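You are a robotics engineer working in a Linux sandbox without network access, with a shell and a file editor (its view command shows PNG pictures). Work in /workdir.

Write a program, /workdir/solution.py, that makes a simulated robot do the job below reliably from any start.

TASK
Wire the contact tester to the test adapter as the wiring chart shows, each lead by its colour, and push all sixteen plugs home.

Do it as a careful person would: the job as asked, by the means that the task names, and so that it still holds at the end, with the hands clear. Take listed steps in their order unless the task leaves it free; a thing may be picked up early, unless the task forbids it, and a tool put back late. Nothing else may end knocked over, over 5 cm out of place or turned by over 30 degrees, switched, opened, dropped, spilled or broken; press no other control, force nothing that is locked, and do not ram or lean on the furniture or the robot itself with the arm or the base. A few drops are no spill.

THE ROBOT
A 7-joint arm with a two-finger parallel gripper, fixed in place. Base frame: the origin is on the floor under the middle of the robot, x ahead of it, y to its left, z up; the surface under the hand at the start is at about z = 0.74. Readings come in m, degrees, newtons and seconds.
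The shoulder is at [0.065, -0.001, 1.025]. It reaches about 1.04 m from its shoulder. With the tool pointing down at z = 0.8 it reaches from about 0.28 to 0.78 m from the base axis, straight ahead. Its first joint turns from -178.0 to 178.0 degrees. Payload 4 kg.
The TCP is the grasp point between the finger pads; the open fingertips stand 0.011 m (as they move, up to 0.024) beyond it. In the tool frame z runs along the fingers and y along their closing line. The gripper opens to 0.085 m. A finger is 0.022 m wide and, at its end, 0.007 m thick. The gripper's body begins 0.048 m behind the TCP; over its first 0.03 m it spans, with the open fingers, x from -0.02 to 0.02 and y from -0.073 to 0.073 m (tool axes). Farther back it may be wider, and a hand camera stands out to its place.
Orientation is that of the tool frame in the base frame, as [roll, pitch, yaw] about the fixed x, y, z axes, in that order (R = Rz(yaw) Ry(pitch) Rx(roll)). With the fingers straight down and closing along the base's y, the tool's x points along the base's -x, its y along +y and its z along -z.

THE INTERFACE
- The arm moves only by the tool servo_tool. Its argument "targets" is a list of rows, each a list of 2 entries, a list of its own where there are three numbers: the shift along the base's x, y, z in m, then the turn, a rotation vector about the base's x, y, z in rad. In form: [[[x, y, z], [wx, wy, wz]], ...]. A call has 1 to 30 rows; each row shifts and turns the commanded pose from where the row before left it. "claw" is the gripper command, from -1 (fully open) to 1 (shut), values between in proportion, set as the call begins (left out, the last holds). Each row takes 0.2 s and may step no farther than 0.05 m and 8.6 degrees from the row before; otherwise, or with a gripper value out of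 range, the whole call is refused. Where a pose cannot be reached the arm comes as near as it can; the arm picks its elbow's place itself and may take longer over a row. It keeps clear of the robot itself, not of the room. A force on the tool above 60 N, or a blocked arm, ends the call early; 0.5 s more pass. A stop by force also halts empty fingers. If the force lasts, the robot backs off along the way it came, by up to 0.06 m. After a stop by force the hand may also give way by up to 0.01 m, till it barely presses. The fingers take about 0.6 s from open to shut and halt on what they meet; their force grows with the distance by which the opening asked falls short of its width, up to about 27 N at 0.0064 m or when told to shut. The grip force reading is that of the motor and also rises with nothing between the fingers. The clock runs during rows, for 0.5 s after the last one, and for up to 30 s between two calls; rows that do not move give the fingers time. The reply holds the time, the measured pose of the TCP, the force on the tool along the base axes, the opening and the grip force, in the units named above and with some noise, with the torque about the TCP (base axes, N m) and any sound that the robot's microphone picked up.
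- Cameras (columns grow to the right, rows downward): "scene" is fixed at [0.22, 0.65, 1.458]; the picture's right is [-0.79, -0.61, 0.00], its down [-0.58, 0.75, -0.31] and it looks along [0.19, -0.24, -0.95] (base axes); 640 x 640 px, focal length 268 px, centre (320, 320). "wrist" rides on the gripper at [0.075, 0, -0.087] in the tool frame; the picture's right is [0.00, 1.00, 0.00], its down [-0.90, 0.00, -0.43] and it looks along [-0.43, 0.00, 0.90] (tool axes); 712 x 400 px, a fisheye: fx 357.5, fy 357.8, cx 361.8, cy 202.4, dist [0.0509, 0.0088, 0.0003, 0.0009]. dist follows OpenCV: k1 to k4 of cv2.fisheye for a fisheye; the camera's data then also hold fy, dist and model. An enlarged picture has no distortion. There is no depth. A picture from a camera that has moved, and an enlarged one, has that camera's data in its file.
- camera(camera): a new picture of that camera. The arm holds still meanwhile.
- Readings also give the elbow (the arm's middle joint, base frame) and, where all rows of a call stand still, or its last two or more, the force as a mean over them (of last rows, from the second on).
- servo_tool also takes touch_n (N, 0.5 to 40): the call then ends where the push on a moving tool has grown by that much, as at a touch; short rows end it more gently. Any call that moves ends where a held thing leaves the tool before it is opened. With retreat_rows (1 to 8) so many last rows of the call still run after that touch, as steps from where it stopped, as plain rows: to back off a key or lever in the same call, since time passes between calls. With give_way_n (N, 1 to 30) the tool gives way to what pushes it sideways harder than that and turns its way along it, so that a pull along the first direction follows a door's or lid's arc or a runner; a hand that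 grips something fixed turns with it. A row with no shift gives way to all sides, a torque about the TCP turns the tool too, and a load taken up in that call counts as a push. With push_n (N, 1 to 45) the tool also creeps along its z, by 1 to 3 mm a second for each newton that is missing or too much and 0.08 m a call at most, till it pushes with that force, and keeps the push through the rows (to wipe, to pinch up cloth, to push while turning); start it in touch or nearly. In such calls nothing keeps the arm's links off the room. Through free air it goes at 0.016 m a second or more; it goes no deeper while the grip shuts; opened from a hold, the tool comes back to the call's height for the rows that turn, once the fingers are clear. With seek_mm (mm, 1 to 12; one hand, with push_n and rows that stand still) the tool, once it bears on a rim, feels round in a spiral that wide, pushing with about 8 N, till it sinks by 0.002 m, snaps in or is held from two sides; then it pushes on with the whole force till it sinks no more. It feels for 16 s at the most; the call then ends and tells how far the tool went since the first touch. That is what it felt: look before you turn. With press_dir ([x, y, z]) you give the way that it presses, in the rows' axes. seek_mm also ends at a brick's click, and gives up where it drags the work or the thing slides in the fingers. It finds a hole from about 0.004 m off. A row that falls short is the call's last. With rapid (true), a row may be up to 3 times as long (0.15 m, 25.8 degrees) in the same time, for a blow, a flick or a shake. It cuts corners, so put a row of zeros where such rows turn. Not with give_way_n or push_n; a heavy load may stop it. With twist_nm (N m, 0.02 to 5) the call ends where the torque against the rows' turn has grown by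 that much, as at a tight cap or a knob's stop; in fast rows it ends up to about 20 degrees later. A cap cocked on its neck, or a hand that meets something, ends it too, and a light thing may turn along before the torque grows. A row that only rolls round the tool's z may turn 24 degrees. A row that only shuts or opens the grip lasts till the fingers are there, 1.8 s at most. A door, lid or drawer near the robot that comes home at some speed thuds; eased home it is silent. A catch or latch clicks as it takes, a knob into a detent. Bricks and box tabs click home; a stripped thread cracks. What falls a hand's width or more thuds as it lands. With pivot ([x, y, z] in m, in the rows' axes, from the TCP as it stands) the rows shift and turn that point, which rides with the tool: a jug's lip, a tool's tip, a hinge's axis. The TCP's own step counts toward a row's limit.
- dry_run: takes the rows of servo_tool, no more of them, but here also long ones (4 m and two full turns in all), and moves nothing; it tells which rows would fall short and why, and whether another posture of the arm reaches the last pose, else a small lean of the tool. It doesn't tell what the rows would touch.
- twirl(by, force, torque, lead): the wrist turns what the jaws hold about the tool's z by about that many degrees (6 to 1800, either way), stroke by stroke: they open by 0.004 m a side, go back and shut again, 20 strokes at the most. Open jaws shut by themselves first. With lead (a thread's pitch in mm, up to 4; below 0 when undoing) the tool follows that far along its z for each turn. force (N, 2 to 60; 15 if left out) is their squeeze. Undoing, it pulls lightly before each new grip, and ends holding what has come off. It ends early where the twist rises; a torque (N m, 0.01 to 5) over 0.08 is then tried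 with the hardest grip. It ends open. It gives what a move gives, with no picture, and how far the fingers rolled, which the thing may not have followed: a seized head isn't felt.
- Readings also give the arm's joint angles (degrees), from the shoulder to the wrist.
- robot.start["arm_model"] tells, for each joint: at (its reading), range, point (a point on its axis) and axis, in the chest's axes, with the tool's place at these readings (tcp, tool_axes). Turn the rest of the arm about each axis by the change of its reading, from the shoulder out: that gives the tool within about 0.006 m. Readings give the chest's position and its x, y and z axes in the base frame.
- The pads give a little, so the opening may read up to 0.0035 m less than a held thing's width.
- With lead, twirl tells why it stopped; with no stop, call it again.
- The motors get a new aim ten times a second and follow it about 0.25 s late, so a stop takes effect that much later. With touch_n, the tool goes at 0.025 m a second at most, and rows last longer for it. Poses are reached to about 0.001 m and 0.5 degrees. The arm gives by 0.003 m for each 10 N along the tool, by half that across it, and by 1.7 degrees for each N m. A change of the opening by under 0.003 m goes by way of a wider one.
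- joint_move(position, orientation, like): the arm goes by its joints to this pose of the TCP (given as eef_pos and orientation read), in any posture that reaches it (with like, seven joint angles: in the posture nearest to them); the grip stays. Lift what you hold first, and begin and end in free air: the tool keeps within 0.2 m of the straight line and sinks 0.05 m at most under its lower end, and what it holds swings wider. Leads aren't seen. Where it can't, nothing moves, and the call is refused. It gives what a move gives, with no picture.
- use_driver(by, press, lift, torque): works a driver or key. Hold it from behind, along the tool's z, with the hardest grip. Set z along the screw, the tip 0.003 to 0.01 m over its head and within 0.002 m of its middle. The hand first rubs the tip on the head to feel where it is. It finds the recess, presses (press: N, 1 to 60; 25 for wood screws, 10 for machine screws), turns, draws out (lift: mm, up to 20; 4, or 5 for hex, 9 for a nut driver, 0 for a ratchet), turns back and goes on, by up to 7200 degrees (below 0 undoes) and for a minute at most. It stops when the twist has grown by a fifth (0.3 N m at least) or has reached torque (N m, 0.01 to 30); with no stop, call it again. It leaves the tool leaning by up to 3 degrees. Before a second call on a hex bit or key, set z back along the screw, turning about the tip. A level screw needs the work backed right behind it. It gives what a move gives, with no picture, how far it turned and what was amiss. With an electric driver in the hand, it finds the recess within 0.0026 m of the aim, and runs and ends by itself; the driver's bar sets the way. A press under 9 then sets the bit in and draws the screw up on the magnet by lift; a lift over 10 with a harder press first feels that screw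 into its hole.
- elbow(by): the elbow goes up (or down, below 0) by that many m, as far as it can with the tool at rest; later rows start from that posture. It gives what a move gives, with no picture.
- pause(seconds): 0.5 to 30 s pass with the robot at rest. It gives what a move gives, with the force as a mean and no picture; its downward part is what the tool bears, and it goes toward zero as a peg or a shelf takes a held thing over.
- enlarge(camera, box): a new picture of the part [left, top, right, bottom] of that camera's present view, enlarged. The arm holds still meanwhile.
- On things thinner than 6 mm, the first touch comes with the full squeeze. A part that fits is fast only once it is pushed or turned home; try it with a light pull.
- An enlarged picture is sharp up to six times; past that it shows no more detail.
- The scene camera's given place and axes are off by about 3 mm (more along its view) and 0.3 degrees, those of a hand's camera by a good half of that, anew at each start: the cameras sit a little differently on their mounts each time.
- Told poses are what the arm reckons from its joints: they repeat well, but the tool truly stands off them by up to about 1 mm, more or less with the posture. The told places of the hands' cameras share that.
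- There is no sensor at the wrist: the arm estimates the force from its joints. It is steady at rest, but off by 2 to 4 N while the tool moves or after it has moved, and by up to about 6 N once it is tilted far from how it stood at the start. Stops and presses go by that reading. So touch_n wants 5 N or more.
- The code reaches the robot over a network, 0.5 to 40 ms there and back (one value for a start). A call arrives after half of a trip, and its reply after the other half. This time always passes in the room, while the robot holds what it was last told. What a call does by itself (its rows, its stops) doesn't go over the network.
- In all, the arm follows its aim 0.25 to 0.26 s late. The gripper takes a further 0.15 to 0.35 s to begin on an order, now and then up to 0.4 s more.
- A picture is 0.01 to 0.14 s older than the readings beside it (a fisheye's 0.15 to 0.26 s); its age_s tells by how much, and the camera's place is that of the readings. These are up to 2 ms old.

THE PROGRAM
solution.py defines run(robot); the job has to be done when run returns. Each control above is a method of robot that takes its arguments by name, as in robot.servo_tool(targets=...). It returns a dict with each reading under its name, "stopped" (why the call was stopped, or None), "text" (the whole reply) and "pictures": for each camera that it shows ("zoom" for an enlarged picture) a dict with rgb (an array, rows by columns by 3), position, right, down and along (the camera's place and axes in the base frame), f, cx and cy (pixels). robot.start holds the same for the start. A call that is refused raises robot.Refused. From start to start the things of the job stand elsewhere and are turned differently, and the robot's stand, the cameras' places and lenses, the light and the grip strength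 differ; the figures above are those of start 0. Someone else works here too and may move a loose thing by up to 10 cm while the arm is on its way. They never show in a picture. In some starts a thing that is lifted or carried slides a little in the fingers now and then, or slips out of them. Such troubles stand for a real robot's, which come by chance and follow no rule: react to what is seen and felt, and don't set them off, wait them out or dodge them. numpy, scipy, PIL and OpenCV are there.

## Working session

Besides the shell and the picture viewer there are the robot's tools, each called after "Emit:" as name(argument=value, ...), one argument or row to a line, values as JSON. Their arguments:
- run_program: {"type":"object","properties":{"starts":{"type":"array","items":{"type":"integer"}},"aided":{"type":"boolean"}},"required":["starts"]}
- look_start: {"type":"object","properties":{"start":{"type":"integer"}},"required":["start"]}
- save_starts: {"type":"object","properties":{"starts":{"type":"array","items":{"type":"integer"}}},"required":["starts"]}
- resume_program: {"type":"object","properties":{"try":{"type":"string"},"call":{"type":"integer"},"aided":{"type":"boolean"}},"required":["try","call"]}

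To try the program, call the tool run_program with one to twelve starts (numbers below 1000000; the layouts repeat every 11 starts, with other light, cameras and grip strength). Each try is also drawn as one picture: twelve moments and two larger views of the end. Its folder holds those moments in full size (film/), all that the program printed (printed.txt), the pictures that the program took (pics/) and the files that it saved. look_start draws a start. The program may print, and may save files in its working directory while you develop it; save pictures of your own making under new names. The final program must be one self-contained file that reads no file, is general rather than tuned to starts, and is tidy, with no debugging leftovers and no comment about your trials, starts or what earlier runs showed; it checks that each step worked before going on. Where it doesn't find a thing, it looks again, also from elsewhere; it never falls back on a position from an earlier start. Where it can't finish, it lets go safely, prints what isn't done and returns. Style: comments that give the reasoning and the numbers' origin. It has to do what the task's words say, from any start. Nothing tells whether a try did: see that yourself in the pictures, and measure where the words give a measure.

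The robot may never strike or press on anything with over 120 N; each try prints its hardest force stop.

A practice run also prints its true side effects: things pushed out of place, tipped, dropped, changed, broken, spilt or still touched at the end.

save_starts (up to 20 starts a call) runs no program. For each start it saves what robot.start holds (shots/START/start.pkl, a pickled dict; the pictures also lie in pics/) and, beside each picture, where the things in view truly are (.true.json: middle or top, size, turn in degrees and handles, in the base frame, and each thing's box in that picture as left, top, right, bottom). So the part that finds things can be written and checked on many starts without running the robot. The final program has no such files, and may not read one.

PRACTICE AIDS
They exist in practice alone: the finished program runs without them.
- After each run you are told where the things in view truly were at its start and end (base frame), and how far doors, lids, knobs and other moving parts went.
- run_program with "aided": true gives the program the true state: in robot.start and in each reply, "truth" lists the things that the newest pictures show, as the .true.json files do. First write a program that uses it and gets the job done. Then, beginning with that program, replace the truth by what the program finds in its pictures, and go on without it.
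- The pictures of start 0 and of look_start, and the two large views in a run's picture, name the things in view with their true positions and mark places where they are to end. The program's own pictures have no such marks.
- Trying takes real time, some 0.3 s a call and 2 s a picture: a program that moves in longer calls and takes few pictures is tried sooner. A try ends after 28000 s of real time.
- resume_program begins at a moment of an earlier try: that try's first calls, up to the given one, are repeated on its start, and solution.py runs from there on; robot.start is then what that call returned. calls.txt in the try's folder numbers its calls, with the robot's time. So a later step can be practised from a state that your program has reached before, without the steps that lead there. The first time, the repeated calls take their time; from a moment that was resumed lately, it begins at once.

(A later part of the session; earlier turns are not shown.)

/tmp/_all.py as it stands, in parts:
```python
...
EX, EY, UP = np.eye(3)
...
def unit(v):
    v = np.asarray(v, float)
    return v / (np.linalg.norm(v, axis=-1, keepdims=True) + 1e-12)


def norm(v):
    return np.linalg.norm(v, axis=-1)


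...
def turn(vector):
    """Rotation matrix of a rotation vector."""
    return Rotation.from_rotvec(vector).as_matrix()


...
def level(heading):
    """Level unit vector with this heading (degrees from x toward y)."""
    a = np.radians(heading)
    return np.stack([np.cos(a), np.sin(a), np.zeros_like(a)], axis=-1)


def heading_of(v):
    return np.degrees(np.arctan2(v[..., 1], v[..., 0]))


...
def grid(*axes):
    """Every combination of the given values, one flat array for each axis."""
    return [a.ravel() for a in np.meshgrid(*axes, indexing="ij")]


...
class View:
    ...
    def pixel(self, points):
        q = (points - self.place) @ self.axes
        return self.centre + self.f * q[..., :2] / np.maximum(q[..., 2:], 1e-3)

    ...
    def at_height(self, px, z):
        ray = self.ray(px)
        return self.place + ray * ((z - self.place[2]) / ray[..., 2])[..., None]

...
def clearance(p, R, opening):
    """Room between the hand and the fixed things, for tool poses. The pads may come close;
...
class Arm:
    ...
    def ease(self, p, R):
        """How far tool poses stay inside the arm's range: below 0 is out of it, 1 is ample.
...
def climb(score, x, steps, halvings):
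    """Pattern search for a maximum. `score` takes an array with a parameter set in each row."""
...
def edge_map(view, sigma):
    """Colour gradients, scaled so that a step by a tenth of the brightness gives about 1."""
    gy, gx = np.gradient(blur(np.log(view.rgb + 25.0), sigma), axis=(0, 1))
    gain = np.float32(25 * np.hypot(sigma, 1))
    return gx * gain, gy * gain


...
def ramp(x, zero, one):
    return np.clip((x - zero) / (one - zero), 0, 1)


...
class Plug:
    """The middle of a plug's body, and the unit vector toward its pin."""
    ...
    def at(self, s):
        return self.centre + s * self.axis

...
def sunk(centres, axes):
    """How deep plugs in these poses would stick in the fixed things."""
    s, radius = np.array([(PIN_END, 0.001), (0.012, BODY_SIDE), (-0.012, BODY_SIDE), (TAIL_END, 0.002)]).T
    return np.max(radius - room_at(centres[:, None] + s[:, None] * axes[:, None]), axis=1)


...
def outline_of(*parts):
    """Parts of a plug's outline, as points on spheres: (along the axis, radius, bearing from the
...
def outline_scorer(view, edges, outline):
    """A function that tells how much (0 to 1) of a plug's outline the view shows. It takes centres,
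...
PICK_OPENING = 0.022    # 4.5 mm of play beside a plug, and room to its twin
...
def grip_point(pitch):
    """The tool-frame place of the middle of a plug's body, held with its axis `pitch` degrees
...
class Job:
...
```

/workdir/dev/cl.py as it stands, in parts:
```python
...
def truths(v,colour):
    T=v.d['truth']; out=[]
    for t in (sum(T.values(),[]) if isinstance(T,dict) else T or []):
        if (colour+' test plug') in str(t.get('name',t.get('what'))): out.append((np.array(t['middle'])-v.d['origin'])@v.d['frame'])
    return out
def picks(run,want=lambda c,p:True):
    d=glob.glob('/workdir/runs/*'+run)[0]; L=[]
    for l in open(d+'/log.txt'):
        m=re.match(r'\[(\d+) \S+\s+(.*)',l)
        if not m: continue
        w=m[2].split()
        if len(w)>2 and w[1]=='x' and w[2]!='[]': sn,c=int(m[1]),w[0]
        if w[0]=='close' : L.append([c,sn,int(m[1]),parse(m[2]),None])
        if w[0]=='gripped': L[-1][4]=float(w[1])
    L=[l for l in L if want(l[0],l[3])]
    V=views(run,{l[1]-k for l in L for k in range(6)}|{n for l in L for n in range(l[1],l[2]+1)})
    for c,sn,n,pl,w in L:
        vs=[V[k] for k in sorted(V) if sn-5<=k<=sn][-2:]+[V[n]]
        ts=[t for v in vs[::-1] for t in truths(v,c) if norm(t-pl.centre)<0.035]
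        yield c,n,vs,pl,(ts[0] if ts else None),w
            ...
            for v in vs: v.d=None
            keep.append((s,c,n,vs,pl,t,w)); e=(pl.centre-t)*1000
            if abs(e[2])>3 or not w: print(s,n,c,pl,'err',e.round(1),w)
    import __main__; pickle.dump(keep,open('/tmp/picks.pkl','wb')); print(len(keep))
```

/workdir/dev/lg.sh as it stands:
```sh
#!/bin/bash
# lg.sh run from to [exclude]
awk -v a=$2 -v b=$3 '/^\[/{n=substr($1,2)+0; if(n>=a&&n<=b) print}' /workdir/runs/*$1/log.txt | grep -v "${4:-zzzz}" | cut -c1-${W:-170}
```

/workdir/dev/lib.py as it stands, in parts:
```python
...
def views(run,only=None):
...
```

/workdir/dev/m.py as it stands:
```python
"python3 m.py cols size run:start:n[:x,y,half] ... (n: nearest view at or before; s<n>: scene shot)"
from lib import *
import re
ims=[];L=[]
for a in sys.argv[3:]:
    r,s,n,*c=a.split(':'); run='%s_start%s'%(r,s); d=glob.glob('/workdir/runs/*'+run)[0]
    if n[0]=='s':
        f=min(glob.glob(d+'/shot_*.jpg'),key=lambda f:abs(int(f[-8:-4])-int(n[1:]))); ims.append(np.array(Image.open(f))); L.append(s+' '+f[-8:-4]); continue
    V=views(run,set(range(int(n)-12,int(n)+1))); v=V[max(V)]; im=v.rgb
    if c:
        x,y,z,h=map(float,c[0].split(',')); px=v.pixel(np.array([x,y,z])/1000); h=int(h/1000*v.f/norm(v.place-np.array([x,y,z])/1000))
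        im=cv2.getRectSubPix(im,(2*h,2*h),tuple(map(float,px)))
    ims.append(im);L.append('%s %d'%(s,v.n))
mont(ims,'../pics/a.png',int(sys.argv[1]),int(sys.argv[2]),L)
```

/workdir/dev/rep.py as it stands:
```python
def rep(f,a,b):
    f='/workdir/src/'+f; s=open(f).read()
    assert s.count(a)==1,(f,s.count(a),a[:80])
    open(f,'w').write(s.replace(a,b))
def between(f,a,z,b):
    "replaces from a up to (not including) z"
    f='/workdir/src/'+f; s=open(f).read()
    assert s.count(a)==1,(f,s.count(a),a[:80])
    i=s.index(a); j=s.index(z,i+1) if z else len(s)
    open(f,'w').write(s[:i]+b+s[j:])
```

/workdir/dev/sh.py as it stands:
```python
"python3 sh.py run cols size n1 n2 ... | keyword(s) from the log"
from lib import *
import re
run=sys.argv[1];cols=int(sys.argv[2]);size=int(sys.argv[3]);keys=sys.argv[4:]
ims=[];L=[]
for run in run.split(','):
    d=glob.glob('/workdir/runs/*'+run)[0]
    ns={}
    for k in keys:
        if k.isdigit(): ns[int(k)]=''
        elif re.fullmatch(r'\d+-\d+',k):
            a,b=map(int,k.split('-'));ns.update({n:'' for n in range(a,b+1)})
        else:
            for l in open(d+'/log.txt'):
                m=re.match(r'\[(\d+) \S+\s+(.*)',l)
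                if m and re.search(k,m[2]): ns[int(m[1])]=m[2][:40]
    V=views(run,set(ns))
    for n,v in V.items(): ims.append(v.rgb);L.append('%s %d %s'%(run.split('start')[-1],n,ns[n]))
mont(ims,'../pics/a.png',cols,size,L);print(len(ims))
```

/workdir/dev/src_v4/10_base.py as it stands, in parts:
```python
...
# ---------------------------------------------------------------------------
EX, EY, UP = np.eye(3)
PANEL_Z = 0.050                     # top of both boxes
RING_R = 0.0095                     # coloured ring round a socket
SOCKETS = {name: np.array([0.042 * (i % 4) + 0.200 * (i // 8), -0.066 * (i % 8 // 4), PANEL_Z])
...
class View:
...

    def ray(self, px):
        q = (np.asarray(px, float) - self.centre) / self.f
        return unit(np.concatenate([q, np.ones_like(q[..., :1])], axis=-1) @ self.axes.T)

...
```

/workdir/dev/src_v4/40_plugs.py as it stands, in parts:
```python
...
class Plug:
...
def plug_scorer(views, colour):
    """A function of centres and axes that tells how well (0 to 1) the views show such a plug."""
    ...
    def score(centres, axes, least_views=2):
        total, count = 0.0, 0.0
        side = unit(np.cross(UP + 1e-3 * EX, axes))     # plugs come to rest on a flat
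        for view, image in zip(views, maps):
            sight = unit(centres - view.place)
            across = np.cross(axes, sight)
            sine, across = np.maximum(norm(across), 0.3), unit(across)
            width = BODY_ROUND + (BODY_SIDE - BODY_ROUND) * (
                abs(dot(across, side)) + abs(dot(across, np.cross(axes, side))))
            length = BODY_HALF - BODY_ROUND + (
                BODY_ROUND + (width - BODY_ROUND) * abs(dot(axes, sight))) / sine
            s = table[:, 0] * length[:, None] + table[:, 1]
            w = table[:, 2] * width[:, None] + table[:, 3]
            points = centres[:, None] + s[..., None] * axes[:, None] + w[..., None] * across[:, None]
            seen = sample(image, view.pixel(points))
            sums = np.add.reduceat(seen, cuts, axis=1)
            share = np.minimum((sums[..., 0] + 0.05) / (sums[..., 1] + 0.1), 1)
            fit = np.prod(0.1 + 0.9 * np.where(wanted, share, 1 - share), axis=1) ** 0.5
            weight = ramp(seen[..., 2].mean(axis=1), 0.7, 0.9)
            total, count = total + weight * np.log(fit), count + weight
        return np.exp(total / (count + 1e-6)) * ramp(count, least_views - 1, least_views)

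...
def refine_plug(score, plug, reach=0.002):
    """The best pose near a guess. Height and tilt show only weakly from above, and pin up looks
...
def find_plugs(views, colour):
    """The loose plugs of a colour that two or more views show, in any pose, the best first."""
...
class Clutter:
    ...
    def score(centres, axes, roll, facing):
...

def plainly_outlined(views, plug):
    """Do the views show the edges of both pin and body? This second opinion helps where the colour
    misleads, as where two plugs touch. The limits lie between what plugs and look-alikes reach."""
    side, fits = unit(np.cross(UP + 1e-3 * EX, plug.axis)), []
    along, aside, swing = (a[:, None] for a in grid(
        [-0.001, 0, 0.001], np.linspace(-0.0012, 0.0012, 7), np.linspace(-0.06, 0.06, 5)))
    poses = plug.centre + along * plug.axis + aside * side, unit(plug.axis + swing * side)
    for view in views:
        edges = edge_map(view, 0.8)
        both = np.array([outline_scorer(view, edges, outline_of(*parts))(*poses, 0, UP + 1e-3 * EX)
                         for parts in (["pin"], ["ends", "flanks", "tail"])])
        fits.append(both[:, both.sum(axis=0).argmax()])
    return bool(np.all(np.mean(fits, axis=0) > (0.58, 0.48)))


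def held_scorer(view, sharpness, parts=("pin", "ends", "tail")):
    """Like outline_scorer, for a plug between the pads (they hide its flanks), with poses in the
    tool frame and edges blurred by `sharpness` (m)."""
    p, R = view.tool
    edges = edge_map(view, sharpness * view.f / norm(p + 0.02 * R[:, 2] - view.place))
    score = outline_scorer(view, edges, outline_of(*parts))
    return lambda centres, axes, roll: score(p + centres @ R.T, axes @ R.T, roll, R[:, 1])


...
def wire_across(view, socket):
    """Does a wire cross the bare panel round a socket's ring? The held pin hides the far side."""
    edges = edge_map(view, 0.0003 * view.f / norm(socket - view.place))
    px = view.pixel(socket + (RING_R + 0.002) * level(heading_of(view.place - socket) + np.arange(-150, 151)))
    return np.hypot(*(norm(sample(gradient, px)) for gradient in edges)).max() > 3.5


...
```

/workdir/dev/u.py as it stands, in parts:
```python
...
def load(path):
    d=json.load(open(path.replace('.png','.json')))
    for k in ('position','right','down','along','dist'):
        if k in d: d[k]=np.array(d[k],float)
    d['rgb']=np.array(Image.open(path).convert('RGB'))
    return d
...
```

```bash
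cd /workdir/dev; sed -i "s/out.append((np.array(t\['middle'\])-v.d\['origin'\])@v.d\['frame'\])/out.append(np.append((np.array(t['centre'])-v.d['origin'])@v.d['frame'],t['tilt']))/; s/norm(t-pl.centre)<0.035/norm(t[:3]-pl.centre)<0.035/; s/e=(pl.centre-t)\*1000/e=(pl.at(0.004)-t[:3])*1000/; s/'err',e.round(1),w)/'err',e.round(1),t[3],w)/" cl.py; python3 cl.py
```

```text
23 250 blue Plug([-151.2  -16.7   14.5] h133 up0 s0.90) err [-0.9  1.   4. ] 73.0 0.0136
25 504 white Plug([-138.7    6.4   20.1] h117 up-35 s0.76) err [ 1.6 -1.1  9.1] 83.0 0.0
25 518 white Plug([-139.4    6.2   17.7] h117 up-31 s0.68) err [ 0.8 -1.1  6.9] 83.0 0.0
26 252 blue Plug([-131.6    3.3    6.5] h137 up0 s0.84) err [-0.8  0.3 -3. ] 74.0 0.0133
26 341 green Plug([-140.2    4.7   13.9] h145 up-17 s0.84) err [ 0.3 -0.3  3.2] 78.0 0.0139
26 550 white Plug([-121.5   10.5   16.7] h131 up-30 s0.65) err [-0.7 -0.4  6.2] 75.0 0.0127
27 344 blue Plug([-146.2   -0.    14.9] h137 up-23 s0.66) err [-1.2 -0.8  3.9] 82.0 0.0
27 358 blue Plug([-135.2   13.    13.5] h126 up0 s0.70) err [-1.2 -1.1  5. ] 88.0 0.0
27 657 white Plug([-157.9    1.9   16.8] h121 up-30 s0.70) err [0.  0.9 5.3] 81.0 0.0
27 672 white Plug([-156.9    3.2   15.3] h121 up-27 s0.60) err [ 0.3 -1.3  3. ] 83.0 0.0
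28 622 white Plug([-149.7   -2.7   12.7] h121 up-19 s0.61) err [-0.3 -0.7  0.4] 83.0 0.0
29 241 blue Plug([-138.4  -29.2   13. ] h151 up-15 s0.80) err [0.1 0.5 1.5] 85.0 0.0
29 258 blue Plug([-137.2  -27.4    6.5] h166 up0 s0.89) err [-0.6 -0.   1.1] 90.0 0.0
29 358 green Plug([-140.   -23.8   14.6] h137 up0 s0.72) err [-0.4  0.4  5.2] 84.0 0.0144
29 588 white Plug([-134.7   13.6   19.2] h145 up-34 s0.32) err [-0.5  0.2  8.5] 81.0 None
29 598 white Plug([-135.3   11.6   14.1] h124 up0 s0.74) err [-0.7 -0.4  5.7] 81.0 0.0135
30 506 white Plug([-147.6    0.1   28.9] h123 up-37 s0.44) err [ 1.4 -1.1 16.1] 81.0 None
30 589 white Plug([-121.5    0.8   14.3] h114 up21 s0.80) err [ 0.2 -0.2  6.3] 87.0 0.0135
31 240 blue Plug([-139.3  -26.6   17.6] h149 up0 s0.90) err [-0.9 -0.1  5.3] 83.0 0.0131
31 493 white Plug([-111.4    5.5   14.7] h142 up-1 s0.84) err [-1.1 -0.1  6.3] 79.0 0.0141
32 323 green Plug([-157.9  -34.3   12.4] h163 up0 s0.81) err [ 0.3 -0.9  5. ] 90.0 0.0136
38 593 white Plug([-155.8    2.    16.8] h118 up-30 s0.71) err [-0.5  0.9  5.4] 81.0 0.0
68
```

```bash
cd /workdir/dev; W=170 ./lg.sh 023_start29 241 276 "survey\|held\|swivel\|TROUBLE"; W=170 ./lg.sh 023_start28 622 640 "survey\|held\|swivel\|TROUBLE"; python3 m.py 4 350 023:29:258 023:29:s262 023:29:268:-100,-20,10,110  023:28:622
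```

```text
[241 488/814]   close Plug([-138.4  -29.2   13. ] h151 up-15 s0.80) 0.8534
[241 488/814]   grasp Plug([-138.4  -29.2   13. ] h151 up-15 s0.80) pitch 75 skew -15 lean 0 lift 0.0 ease 1.0 cost 2.3289
[245 494/820]   gripped 0.0 [0.0009 0.0007 0.0016] [1.3235 1.0945 3.52  ] [ 47.3  49.8 -37.1  97.5  34.3  47.9  21.5] 26.7
[255 511/835] blue x [Plug([-137.2  -27.4    6.5] h166 up0 s0.88)]
[255 511/835]   grasp Plug([-137.2  -27.4    6.5] h166 up0 s0.88) pitch 55 skew -15 lean 0 lift 0.0 ease 0.5863 cost 7.4699
[258 516/839]   close Plug([-137.2  -27.4    6.5] h166 up0 s0.89) 0.9196
[258 516/839]   grasp Plug([-137.2  -27.4    6.5] h166 up0 s0.89) pitch 55 skew -15 lean 0 lift 0.0 ease 0.5884 cost 7.4638
[262 521/846]   gripped 0.0 [ 0.0005  0.0002 -0.0001] [-0.1417 -0.2685  2.61  ] [ 35.8  48.2 -17.5 111.8 -48.6  29.5 133. ] 30.0
[270 536/860] blue x [Plug([-168.8  -42.7    6.5] h-178 up0 s0.86)]
[270 536/860]   grasp Plug([-168.8  -42.7    6.5] h-178 up0 s0.86) pitch 65 skew -15 lean 0 lift 0.002 ease 0.9804 cost 3.5543
[272 539/864]   close Plug([-167.8  -42.4    6.5] h-178 up0 s0.82) 0.8137
[272 539/864]   grasp Plug([-167.8  -42.4    6.5] h-178 up0 s0.82) pitch 65 skew -15 lean 0 lift 0.0 ease 0.9707 cost 4.0169
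[276 545/870]   gripped 0.0132 [0.0008 0.0003 0.0005] [0.743  0.4446 2.3   ] [ 49.   46.2 -14.2 104.9 -26.8  34.2 116.1] 36.5
[622 1314/2161]   close Plug([-149.7   -2.7   12.7] h121 up-19 s0.61) 0.6724
[622 1314/2161]   grasp Plug([-149.7   -2.7   12.7] h121 up-19 s0.61) pitch 65 skew 0 lean 0 lift 0.0 ease 1.0 cost 0.25
[626 1320/2166]   gripped 0.0 [ 0.0009 -0.0003  0.0008] [-0.1979 -0.1981  2.11  ] [ 54.   53.9 -11.8  74.6  10.7  47.    8.5] 26.4
[635 1336/2181] white x [Plug([-124.1   14.    14.3] h100 up0 s0.90)]
[635 1336/2182]   grasp Plug([-124.1   14.    14.3] h100 up0 s0.90) pitch 90 skew 0 lean 0 lift 0.0 ease 1.0 cost 1.5
[637 1342/2186]   close Plug([-124.1   13.7   15.8] h100 up9 s0.88) 0.879
[637 1342/2186]   grasp Plug([-124.1   13.7   15.8] h100 up9 s0.88) pitch 90 skew 0 lean 0 lift 0.0 ease 1.0 cost 1.5
```

View /workdir/pics/a.png

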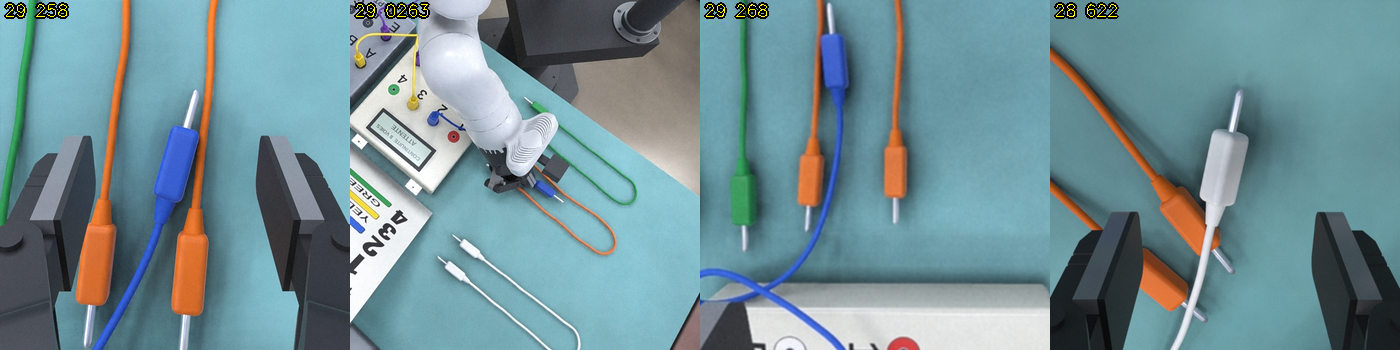

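```bash
cd /workdir/dev; cat > t.py <<'E'
from lib import *
import time
K=pickle.load(open('/tmp/picks.pkl','rb'))
def sharpen(views,plug):
    side=unit(np.cross(UP+1e-3*EX,plug.axis)); outline=outline_of("pin","ends","flanks","tail")
    def fit(start,roll,scorers,steps,halv):
        sight=unit(views[-1].place-start.centre)
        swings=np.array([side,unit(np.cross(np.cross(start.axis,sight),start.axis))]); shifts=np.array([side,np.cross(sight,side),sight])
        def pose(x): return start.centre+x[:,:3]@shifts,unit(start.axis+x[:,3:]@swings)
        def merit(x):
            c,a=pose(x)
            return np.mean([s(c,a,roll,UP+1e-3*EX) for s in scorers],axis=0)*ramp(sunk(c,a),0.02,0.0015)
        x,v=climb(merit,np.zeros(5),steps,halv)
        return Plug(*(a[0] for a in pose(x[None])),v),roll
    def scorers(sh): return [outline_scorer(v,edge_map(v,max(0.8,sh*v.f/norm(v.place-plug.centre))),outline) for v in views]
    coarse,fine=scorers(0.0007),scorers(0.0003)
    starts=[plug]
    if plug.centre[2]<0.035:
        px=views[-1].pixel(plug.centre)
        starts+=[Plug(views[-1].at_height(px,z),unit(level(heading_of(plug.axis))-s*UP)) for z,s in [(0.0075,0.05),(0.012,0.25)]]
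    res=[fit(s,r,coarse,[0.0007,0.0007,0.002,0.03,0.1],0) for s in starts for r in (0,25,-25,45)]
    res=sorted(res,key=lambda r:-r[0].score)[:4]
    return max((fit(s,r,fine,[0.0003,0.0003,0.001,0.015,0.05],1) for s,r in res),key=lambda r:r[0].score)
E=[];t0=time.time()
for s,c,n,vs,pl,t,w in K:
    q,r=sharpen(vs,pl); e0=(pl.at(0.004)-t[:3])*1000; e=(q.at(0.004)-t[:3])*1000
    E.append([*e0,*e,-np.degrees(np.arcsin(pl.axis[2]))-(90-t[3]),-np.degrees(np.arcsin(q.axis[2]))-(90-t[3]),q.score])
    if abs(e[2])>2.5: print(s,n,c,q,r,e.round(1),e0.round(1),t[3])
E=np.array(E);print(E.mean(0).round(2),E.std(0).round(2),E[:,-1].min(),(time.time()-t0)/len(K))
E
python3 t.py
```

```text
25 518 white Plug([-139.4    5.5   12.5] h116 up-17 s0.63) 0 [ 0.7 -1.5  2.6] [ 0.8 -1.1  6.9] 83.0
27 344 blue Plug([-145.     0.2   13.6] h134 up-12 s0.63) 45 [-0.  -0.2  3.3] [-1.2 -0.8  3.9] 82.0
27 458 green Plug([-119.5    2.6    9.6] h150 up-10 s0.48) 45 [ 0.7 -0.1  3.4] [ 0.4 -0.4  1. ] 90.0
28 117 yellow Plug([396.6  17.1  17.7] h44 up-31 s0.65) 25 [  9.5 -20.9  -3.3] [  9.8 -20.7  -0.2] 51.0
29 258 blue Plug([-136.6  -27.1    8.5] h165 up0 s0.67) 0 [-0.   0.3  3.1] [-0.6 -0.   1.1] 90.0
30 506 white Plug([-148.3    1.4   27.2] h118 up-43 s0.36) 0 [ 1.   0.1 14. ] [ 1.4 -1.1 16.1] 81.0
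[ 0.07 -0.55  1.98  0.19 -0.71  0.8   1.37  1.58  0.66] [1.73 2.54 3.11 1.65 2.55 1.96 9.92 5.15 0.07] 0.36436932449112147 0.439252306433285
```

```bash
cd /workdir/dev; cat > t2.py <<'E'
from rep import *
rep('40_plugs.py','''def plainly_outlined(views, plug):''','''def sharpen_plug(views, plug):
    """A loose plug's pose by its edges. Colour alone leaves its height open by up to 1 cm."""
    outline = outline_of("pin", "ends", "flanks", "tail")
    coarse, fine = ([outline_scorer(view, edge_map(view, max(0.8, sharpness * view.scale(plug.centre))),
                                    outline) for view in views] for sharpness in (0.0007, 0.0003))

    def fit(start, roll, scorers, steps, halvings):
        sight = unit(sum(unit(view.place - start.centre) for view in views))
        side = unit(np.cross(sight, start.axis))
        shifts = np.array([side, np.cross(sight, side), sight])
        swings = np.array([side, np.cross(start.axis, side)])

        def pose(x):
            return start.centre + x[..., :3] @ shifts, unit(start.axis + x[..., 3:] @ swings)

        def merit(x):
            fits = [score(*pose(x), roll, NEARLY_UP) for score in scorers]
            return np.mean(fits, axis=0) * ramp(sunk(*pose(x)), 0.02, 0.0015)

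        x, value = climb(merit, np.zeros(5), steps, halvings)
        return Plug(*pose(x), value), roll

    starts = [plug]
    if 0 < plug.centre[2] < 0.045:      # it may just as well lie on the mat
        for z, slope in [(0.0075, 0.05), (0.012, 0.25)]:
            centre = np.mean([view.at_height(view.pixel(plug.centre), z) for view in views], axis=0)
            starts.append(Plug(centre, unit(level(heading_of(plug.axis)) - slope * UP)))
    rough = sorted((fit(start, roll, coarse, [0.0007, 0.0007, 0.002, 0.03, 0.1], 0)
                    for start in starts for roll in (0, 25, -25, 45)), key=lambda result: result[0].score)
    best = max((fit(start, roll, fine, [0.0003, 0.0003, 0.001, 0.015, 0.05], 1)[0]
                for start, roll in rough[-4:]), key=score_of)
    sharpen_plug.last = best.score  #D
    return Plug(best.centre, best.axis, plug.score) if best.score > 0.45 else plug


def plainly_outlined(views, plug):''')
rep('10_base.py','''    def ray(self, px):''','''    def scale(self, point):
        """Pixels for each metre at a point."""
        return self.f / norm(point - self.place)

    def ray(self, px):''')
rep('10_base.py','''EX, EY, UP = np.eye(3)
''','''EX, EY, UP = np.eye(3)
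NEARLY_UP = UP + 1e-3 * EX          # has a cross product with upright things too
''')
import re
f='/workdir/src/40_plugs.py'; s=open(f).read()
s=s.replace('UP + 1e-3 * EX','NEARLY_UP').replace('view.f / norm(socket - view.place)','view.scale(socket)').replace('view.f / norm(p + 0.02 * R[:, 2] - view.place)','view.scale(p + 0.02 * R[:, 2])')
open(f,'w').write(s)
E
python3 t2.py; cat > t.py <<'E'
from lib import *
K=pickle.load(open('/tmp/picks.pkl','rb'))
E=[]
for s,c,n,vs,pl,t,w in K:
    p0=min(find_plugs(vs[:2],c),key=lambda p:norm(p.centre-pl.centre)); p=sharpen_plug(vs[:2],p0); a=sharpen_plug.last
    q=sharpen_plug(vs,refine_plug(plug_scorer(vs,c),p)); b=sharpen_plug.last
    q2=sharpen_plug(vs,p); b2=sharpen_plug.last
    still=plug_scorer(vs[2:], c)(q2.centre[None], q2.axis[None], 1)[0]
    e=[(x.at(0.004)-t[:3])[2]*1000 for x in (p0,p,q,q2)]+[a,b,b2,still]; E.append(e)
    if max(map(abs,e[1:4]))>3.5 or still<0.45: print(s,n,c,q,np.round(e,2),t[3])
    for v in vs: v.paints={};v.neutral=v.known=None
E=np.array(E);print(E.mean(0).round(2),E.std(0).round(2),E.min(0).round(2))
E
python3 t.py; python3 m.py 4 350 023:22:575 023:22:586 023:23:574 023:23:581 023:32:223 023:32:231 023:26:408 023:26:426; W=150 ./lg.sh 023_start23 545 590 "survey\|grasp\|peck"
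```

```text
22 240 blue Plug([-140.3  -19.9   12.5] h145 up-22 s0.60) [-2.44  2.49  2.04  2.53  0.67  0.49  0.49  0.16] 82.0
24 672 red Plug([456.2 -60.7   6.9] h29 up3 s0.88) [0.83 4.56 1.47 1.82 0.7  0.65 0.66 0.91] 90.0
25 156 yellow Plug([414.1  18.2   6.4] h55 up1 s0.92) [0.75 4.58 0.8  0.56 0.71 0.67 0.67 0.88] 90.0
25 518 white Plug([-139.5    5.6    8.6] h116 up-7 s0.73) [10.5   4.17 -0.65 -0.42  0.72  0.66  0.67  0.61] 83.0
27 344 blue Plug([-144.9    0.2   13.6] h134 up-11 s0.66) [ 2.43 -3.6   3.31  3.29  0.62  0.63  0.63  0.76] 82.0
27 754 white Plug([-105.7   10.4    6. ] h106 up0 s0.79) [1.02 4.47 0.55 0.59 0.72 0.67 0.67 0.7 ] 90.0
30 506 white Plug([-147.7   -0.3    9.9] h120 up-8 s0.54) [11.15  4.7  -1.08 -0.73  0.7   0.62  0.62  0.71] 81.0
31 493 white Plug([-111.3    5.3   10.5] h141 up-14 s0.84) [2.38 3.67 1.21 1.1  0.81 0.79 0.79 0.78] 79.0
31 655 red Plug([456.5 -40.    6. ] h40 up-0 s0.92) [1.19 4.08 0.68 0.12 0.69 0.66 0.66 0.9 ] 90.0
38 593 white Plug([-155.4    1.1   10.5] h118 up-9 s0.71) [7.68 4.9  0.54 0.4  0.73 0.7  0.7  0.69] 81.0
[1.86 0.58 0.47 0.5  0.69 0.66 0.66 0.8 ] [3.69 2.13 1.1  1.12 0.05 0.06 0.06 0.13] [-3.98 -3.6  -3.22 -3.23  0.61  0.48  0.48  0.16]
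[545 1188/1888] orange x [Plug([-98.2 -18.8   6.5] h-1 up0 s0.92), Plug([-97.7 -58.9   6.5] h-1 up0 s0.91)]
[549 1197/1896]   close Plug([-98.7 -19.1   6.5] h-1 up0 s0.88) 0.8569
[553 1202/1900]   gripped 0.0132 [-0.0004  0.0013 -0.0004] [0.9433 1.6742 1.22  ] [  78.5   59.2    7.1   68.4   16.7   66.7 -129.3] 27.7
[553 1202/1900]   swivel 0.033 0.843 64.9
[556 1215/1916]   swivelled [-1.2088  0.5623 -0.0675] [-0.35    2.0512  0.9   ] 9.806 0.0128
[559 1217/1922]   held [-8.1 -0.1 23.3] 12.1 0.72 moved [-1.1 -0.1 -1.6] 2.3 0.0128 guess -0.0056 0.0 0.0247 9.806
[559 1217/1922]   haul [-0.0977 -0.0589  0.    ] [-0.13  0.01  0.  ] 0.46 1.0 [-0.0885  0.3304 -0.9397]
[567 1247/1972]   stance 7 -20.0 1.0 1.3322
[571 1257/1989]   held [-7.3  0.1 22.4] 11.0 0.71 moved [ 0.1  0.4 -0.8] -1.1 0.0132 guess -0.0081 -0.0001 0.0233 12.081
[571 1257/1989]   ring None
[577 1267/2022]   rake 0.02
[583 1273/2044] HEARD snap
[583 1275/2044]   push -18.5 [-0.5  0.2  2.7] snap True 0.0128 27.5
[586 1277/2053]   seat 1.25 0.3215 0.3072 0.3065 [0.3 0.1]
[588 1283/2062] RESULT orange 7 homeTraceback (most recent call last):
  File "/workdir/dev/m.py", line 9, in <module>
    V=views(run,set(range(int(n)-12,int(n)+1))); v=V[max(V)]; im=v.rgb
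                                                     ~~~^^^
ValueError: max() iterable argument is empty
```

View /workdir/pics/a.png

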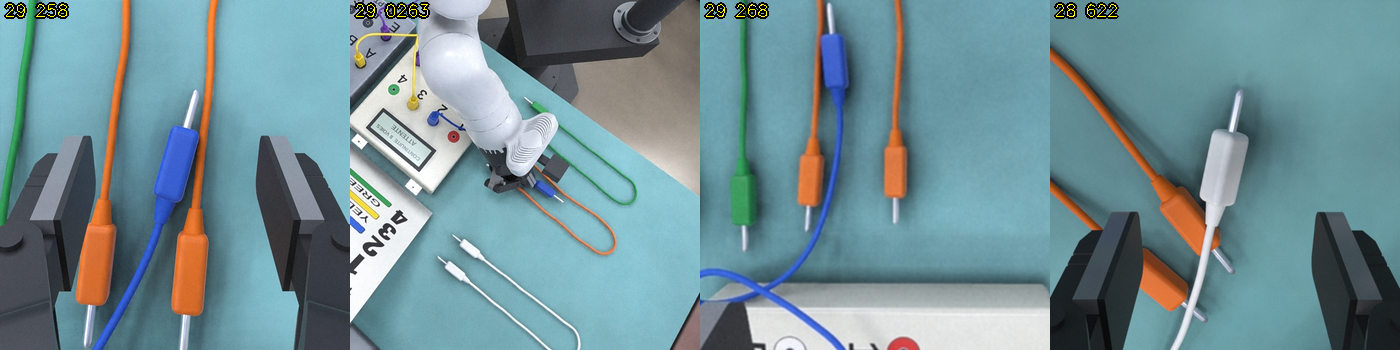

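```bash
cd /workdir/dev; sed -i 's/int(n)-12,/int(n)-25,/' m.py; python3 m.py 4 350 023:22:575 023:22:592 023:23:571 023:23:586 023:32:223 023:32:238 023:23:s563 023:30:226; for s in 22 23 24 25 26 29 30 31; do grep -c "ring None" ../runs/023_start$s/log.txt; done | xargs; W=220 ./lg.sh 023_start30 190 290 "survey\|grasp\|peck\|swivel\|close"; grep inspect ../runs/023_start30/log.txt
```

```text
2 3 0 0 4 0 1 1
[191 398/639] HEARD snap
[191 399/639]   push -18.3 [ 1.2 -7.  21. ] snap False 0.0127 33.0
[194 401/644]   seat -0.25 0.7884 0.7884 0.7895 [ 0.3 -0.1]
[196 408/651] RESULT yellow 3 home
[201 413/658] blue x [Plug([-83.   54.5   6.5] h-10 up0 s0.89), Plug([-89.9  15.4   6.5] h-10 up0 s0.89)]
[209 428/671]   gripped 0.0132 [0.0002 0.0012 0.0005] [ 0.9885 -0.2878  2.26  ] [  73.2   67.    19.7   51.4    4.    75.2 -119.6] 32.9
[215 442/695]   held [-8.8 -0.2 24.1] 11.3 0.64 moved [-0.1 -0.3 -1.6] 3.7 0.0127 guess -0.0065 0.0 0.0254 7.6317
[215 442/695]   haul [-0.0899  0.0154  0.    ] [-0.13  0.03  0.  ] 0.46 1.0 [-0.0885  0.3304 -0.9397]
[221 467/746]   stance 2 0.0 1.0 1.0423
[225 476/766]   held [-9.  -0.1 24.6] 11.1 0.75 moved [-0.3  0.2  0.4] -0.2 0.0127 guess -0.0088 -0.0002 0.0241 11.3317
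[225 476/766]   ring [ 0.6  0.8 -0. ]
[231 486/788]   rake 0.02
[237 492/798] HEARD snap
[237 494/798]   push -18.0 [ 0.  -6.3 21.6] snap False 0.0127 32.7
[240 495/802]   seat -0.25 0.5318 0.5318 0.5593 [ 0.3 -0.4]
[242 502/808] RESULT blue 2 home
[246 507/814] blue x [Plug([-127.8   -2.3    6.5] h151 up0 s0.87)]
[254 521/825]   gripped 0.0135 [0.0005 0.0008 0.0013] [ 1.6699 -1.1892  0.52  ] [ 36.8  51.6 -13.3  91.1 -28.3  37.4  81.4] 33.2
[263 540/858]   held [ 9.3 -0.5 12.8] 62.7 0.29 moved [ 43.6  -0.7 -33.4] 56.1 0.0127 guess -0.008 0.0 0.028 6.5997
[263 540/858]   stance F -20.0 1.0 0.0008
[265 552/879] TUG [-0.0283 -0.0065  0.2993] [ 1.068   1.4796 -2.9   ]
[267 556/886] TUG [-0.0288 -0.0062  0.3029] [-0.2878 -0.9885  1.7   ]
[272 573/914]   held [-11.   -0.   26.1] 11.2 0.72 moved [-0.3 -0.1 -2.4] 4.6 0.0127 guess -0.008 0.0 0.028 6.5997
[272 573/914]   ring [ 0.2 -0.5  0. ]
[282 583/935] HEARD snap
[282 585/935]   push -18.5 [-1.3 -5.9 20.7] snap False 0.0127 33.1
[285 587/939]   seat 0.0 0.6218 0.6218 0.5761 [-0.1 -0.3]
[287 593/945] RESULT blue F home
[802 1698/2631] inspect {'1': None, '2': None, '3': 0.25, '4': None, '5': None, '6': None, '7': None, '8': 0.25}
[806 1703/2636] inspect {'1': 0.5, '2': 1.0, '4': -1.0, '5': None, '6': None, '7': None}
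[810 1707/2641] inspect {'5': None, '6': 0.25, '7': 0.25}
[814 1712/2646] inspect {'A': 0.0, 'B': 0.25, 'C': 0.0, 'D': -0.25, 'E': 0.25, 'F': 0.5, 'G': -1.0, 'H': None}
[819 1719/2652] inspect {'H': 0.0}
```

View /workdir/pics/a.png

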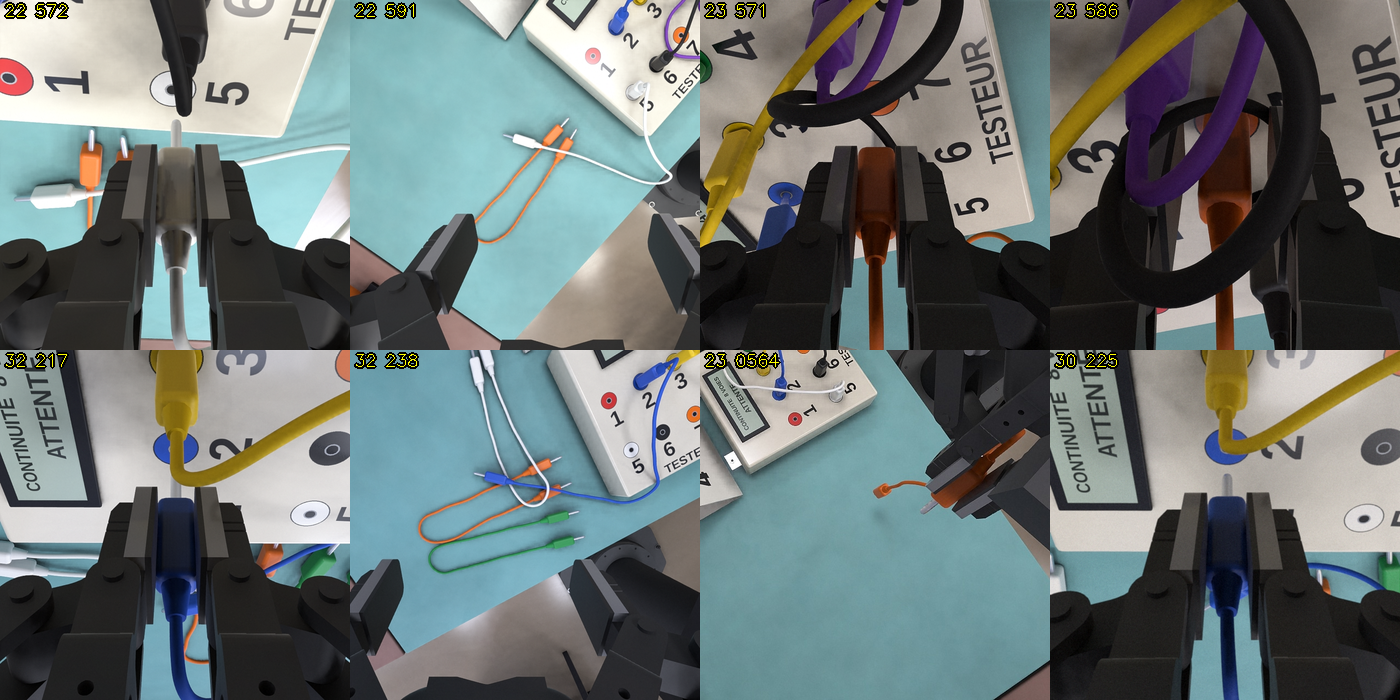

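```bash
cd /workdir/dev; grep -h calib ../runs/023_start{27,28,32}/log.txt | cut -c1-150; cat > fa.py <<'E'
from lib import *
def fake(run):
    d=glob.glob('/workdir/runs/*'+run)[0]; s=int(d.split('start')[-1])
    st=pickle.load(open('/workdir/shots/%d/start.pkl'%(s%11),'rb'))
    class R: start=st; Refused=KeyError
    job=Job(R); arm=job.arm; v=pickle.load(open(d+'/views.pkl','rb')); arm.origin,arm.frame=v['origin'],v['frame']
    return job,job.worker,arm
E
cat > t.py <<'E'
from fa import *
job,w,arm=fake('023_start27'); print(arm.shoulder,arm.hand,arm.upper+arm.fore)
plug=Plug(np.array([.438,.180,.0065]),level(np.array(179.)))
pitch,skew,lean,lift=grid([s*p for s in (1,-1) for p in range(45,146,10)],[0,-15,15,-28,28,-40,40],np.arange(-60,61,10),[0,.002,.004,.006,.008])
down = turn(np.radians(lean)[:, None] * plug.axis) @ unit(np.cross(np.cross(NEARLY_UP, plug.axis), plug.axis))
ahead = turn(np.radians(skew)[:, None] * down) @ plug.axis
a = np.radians(abs(pitch))[:, None]
z = ahead * np.cos(a) + down * np.sin(a)
x = (ahead * np.sin(a) - down * np.cos(a)) * np.sign(pitch)[:, None]
R = np.stack([x, np.cross(z, x), z], axis=-1)
p = plug.centre - lift[:, None] * down - np.einsum("nij,nj->ni", R, grip_point(pitch))
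e=arm.ease(p,R); ok=np.nonzero(e>-0.1)[0]
c=np.array([clearance(p[i],R[i],PICK_OPENING+.00035*abs(skew[i])) for i in ok])
for k in np.lexsort((abs(skew[ok]),lift[ok]))[np.argwhere(c[np.lexsort((abs(skew[ok]),lift[ok]))]>-0.001).ravel()][:25]: i=ok[k]; print(pitch[i],skew[i],lean[i],lift[i],e[i].round(2),(c[k]*1000).round(1))
E
python3 t.py; python3 m.py 2 600 023:27:254 023:27:s260
```

```text
[8 13/21] calib 40 0.121 [0.4284 0.4686 0.7405] -44.8323 [ 0.0691 -0.5921  0.2842]
[8 13/18] calib 44 0.1235 [0.4641 0.433  0.74  ] -45.0261 [ 0.0206 -0.5921  0.2847]
[8 13/20] calib 44 0.1867 [0.3583 0.54   0.7406] -45.0897 [ 0.1719 -0.5924  0.2843]
[ 0.0691 -0.592   0.2844] 0.3095005492725336 0.7351537736932692
85 0 -30 0.008 0.05 0.7
95 0 -30 0.008 0.62 0.7
-85 0 -30 0.008 0.05 0.7
-95 0 -30 0.008 0.62 0.7
85 -15 -30 0.008 -0.05 0.1
95 15 -30 0.008 0.49 0.1
-85 -15 -30 0.008 -0.05 0.1
-95 15 -30 0.008 0.49 0.1
-95 28 -30 0.008 0.38 -1.0
```

View /workdir/pics/a.png

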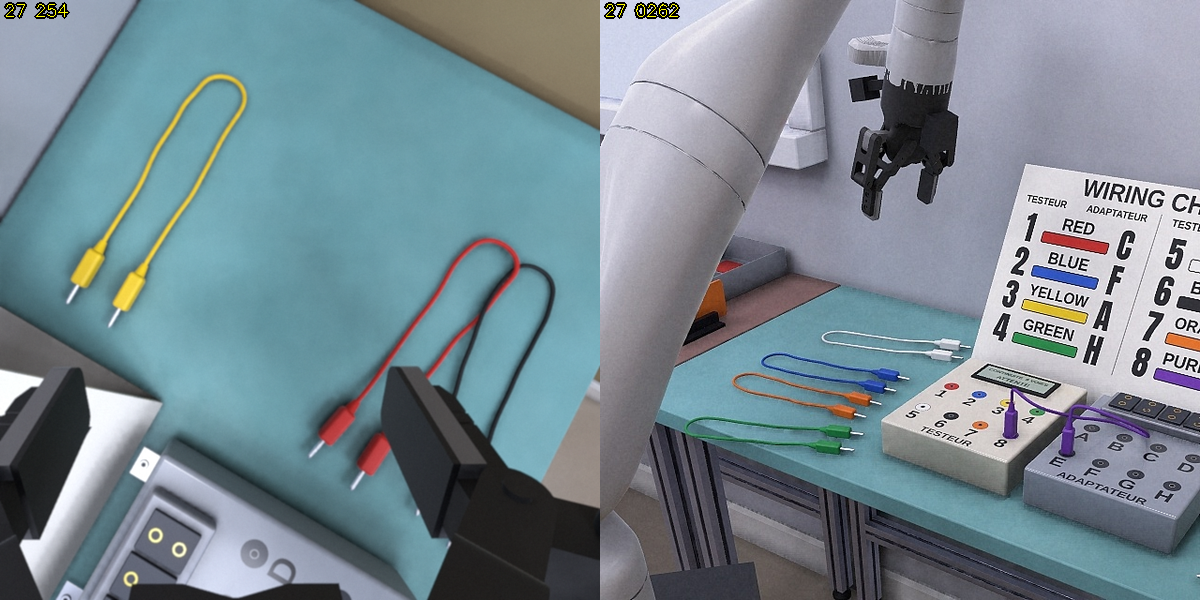

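```bash
cd /workdir/dev; W=130 ./lg.sh 023_start22 240 326 "survey\|grasp\|peck\|close\|stance"; python3 sh.py 023_start22 6 240 238-320
```

```text
[244 504/811]   gripped 0.0132 [ 0.0005 -0.0002  0.0004] [-1.1804 -0.8563  0.84  ] [ 46.1  50.5 -25.6 109.9 -82.2   8.6 134.9] 33.
[244 504/811]   swivel -0.022 0.0201 55.0434
[249 519/834]   swivelled [-1.0431  0.407   1.3845] [-5.1618 -0.2152  2.2   ] 10.1858 0.0128
[252 522/841]   held [-11.3  -1.    4.6] 122.1 0.41 moved [ 18.2  -0.1 -72.3] 111.9 0.0128 guess -0.0067 0.0 0.0254 10.1858
[259 558/904]   held [-12.   -0.5  32.8] 87.2 0.67 moved [ 22.6  -0.2 -24.3] 77.0 0.0128 guess -0.0067 0.0 0.0254 10.1858
[259 558/904]   swivel -0.099 1.3541 87.2
[265 597/984]   swivelled [ 0.2487 -0.2269  1.7504] [-3.6049 -2.1942  0.3   ] 7.8838 0.0128
[268 600/991]   held [-19.9   0.4  34.8] 6.9 0.37 moved [-5.  -0.5 -1.8] -1.0 0.0128 guess -0.0155 -0.0006 0.0366 7.8838
[275 633/1061]   held [-11.9   0.2  29.9] 35.2 0.68 moved [ 18.5   0.2 -12.6] 27.3 0.0128 guess -0.0155 -0.0006 0.0366 7.8838
[275 633/1061]   swivel -0.077 0.0661 35.2
[281 674/1154]   swivelled [-0.0814  1.2011  2.9107] [-1.5556 -0.0009  1.2   ] 8.3794 0.0128
[284 676/1163]   held [-8.4 -0.3 31.1] -0.4 0.48 moved [0.1 0.2 0.9] -8.8 0.0128 guess -0.0136 0.0003 0.0306 8.3794
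[289 707/1229]   held [-14.    0.1  33.5] 29.7 0.63 moved [11.5 -0.5 -2.1] 30.1 0.0128 guess -0.0084 -0.0003 0.0311 -0.4206
[289 707/1229]   swivel -0.066 0.0337 29.725
[295 748/1314]   swivelled [-0.5092  0.79    3.968 ] [-1.4852  0.4941 -0.3   ] 9.2419 0.0128
[298 750/1323]   held [-17.3  -0.2  14.3] 121.4 0.43 moved [ 21.5  -0.5 -71. ] 112.2 0.0128 guess -0.0153 0.0001 0.034 9.2419
[299 762/1350] RESYNC [-0.0115 -0.0644  0.374 ] [-0.0106 -0.0653  0.3701] [  79.7   22.9   14.1   65.5    0.    94.3 -111.8]
[304 782/1397]   held [-7.1  0.  21.8] 29.3 0.65 moved [ 19.4  -0.6 -16.1] 20.1 0.0128 guess -0.0153 0.0001 0.034 9.2419
[304 782/1397]   swivel -0.077 0.0661 29.325
[310 823/1480]   swivelled [-1.6831  0.0421  0.3855] [-4.1019  1.1289  0.2   ] 11.1667 0.0128
[313 825/1489]   held [-7.9 -0.1 28.7] 2.0 0.5 moved [-5.   0.2  7.1] -9.2 0.0128 guess -0.0083 0.0001 0.0222 11.1667
[318 856/1550]   held [-12.8  -1.1  32. ] 97.6 0.65 moved [ 27.7  -0.6 -35.2] 95.6 0.0128 guess -0.0079 -0.0001 0.0287 2.0
[318 856/1550] TROUBLE the pin didn't find its socket
[325 890/1619] HEARD thud
11
```

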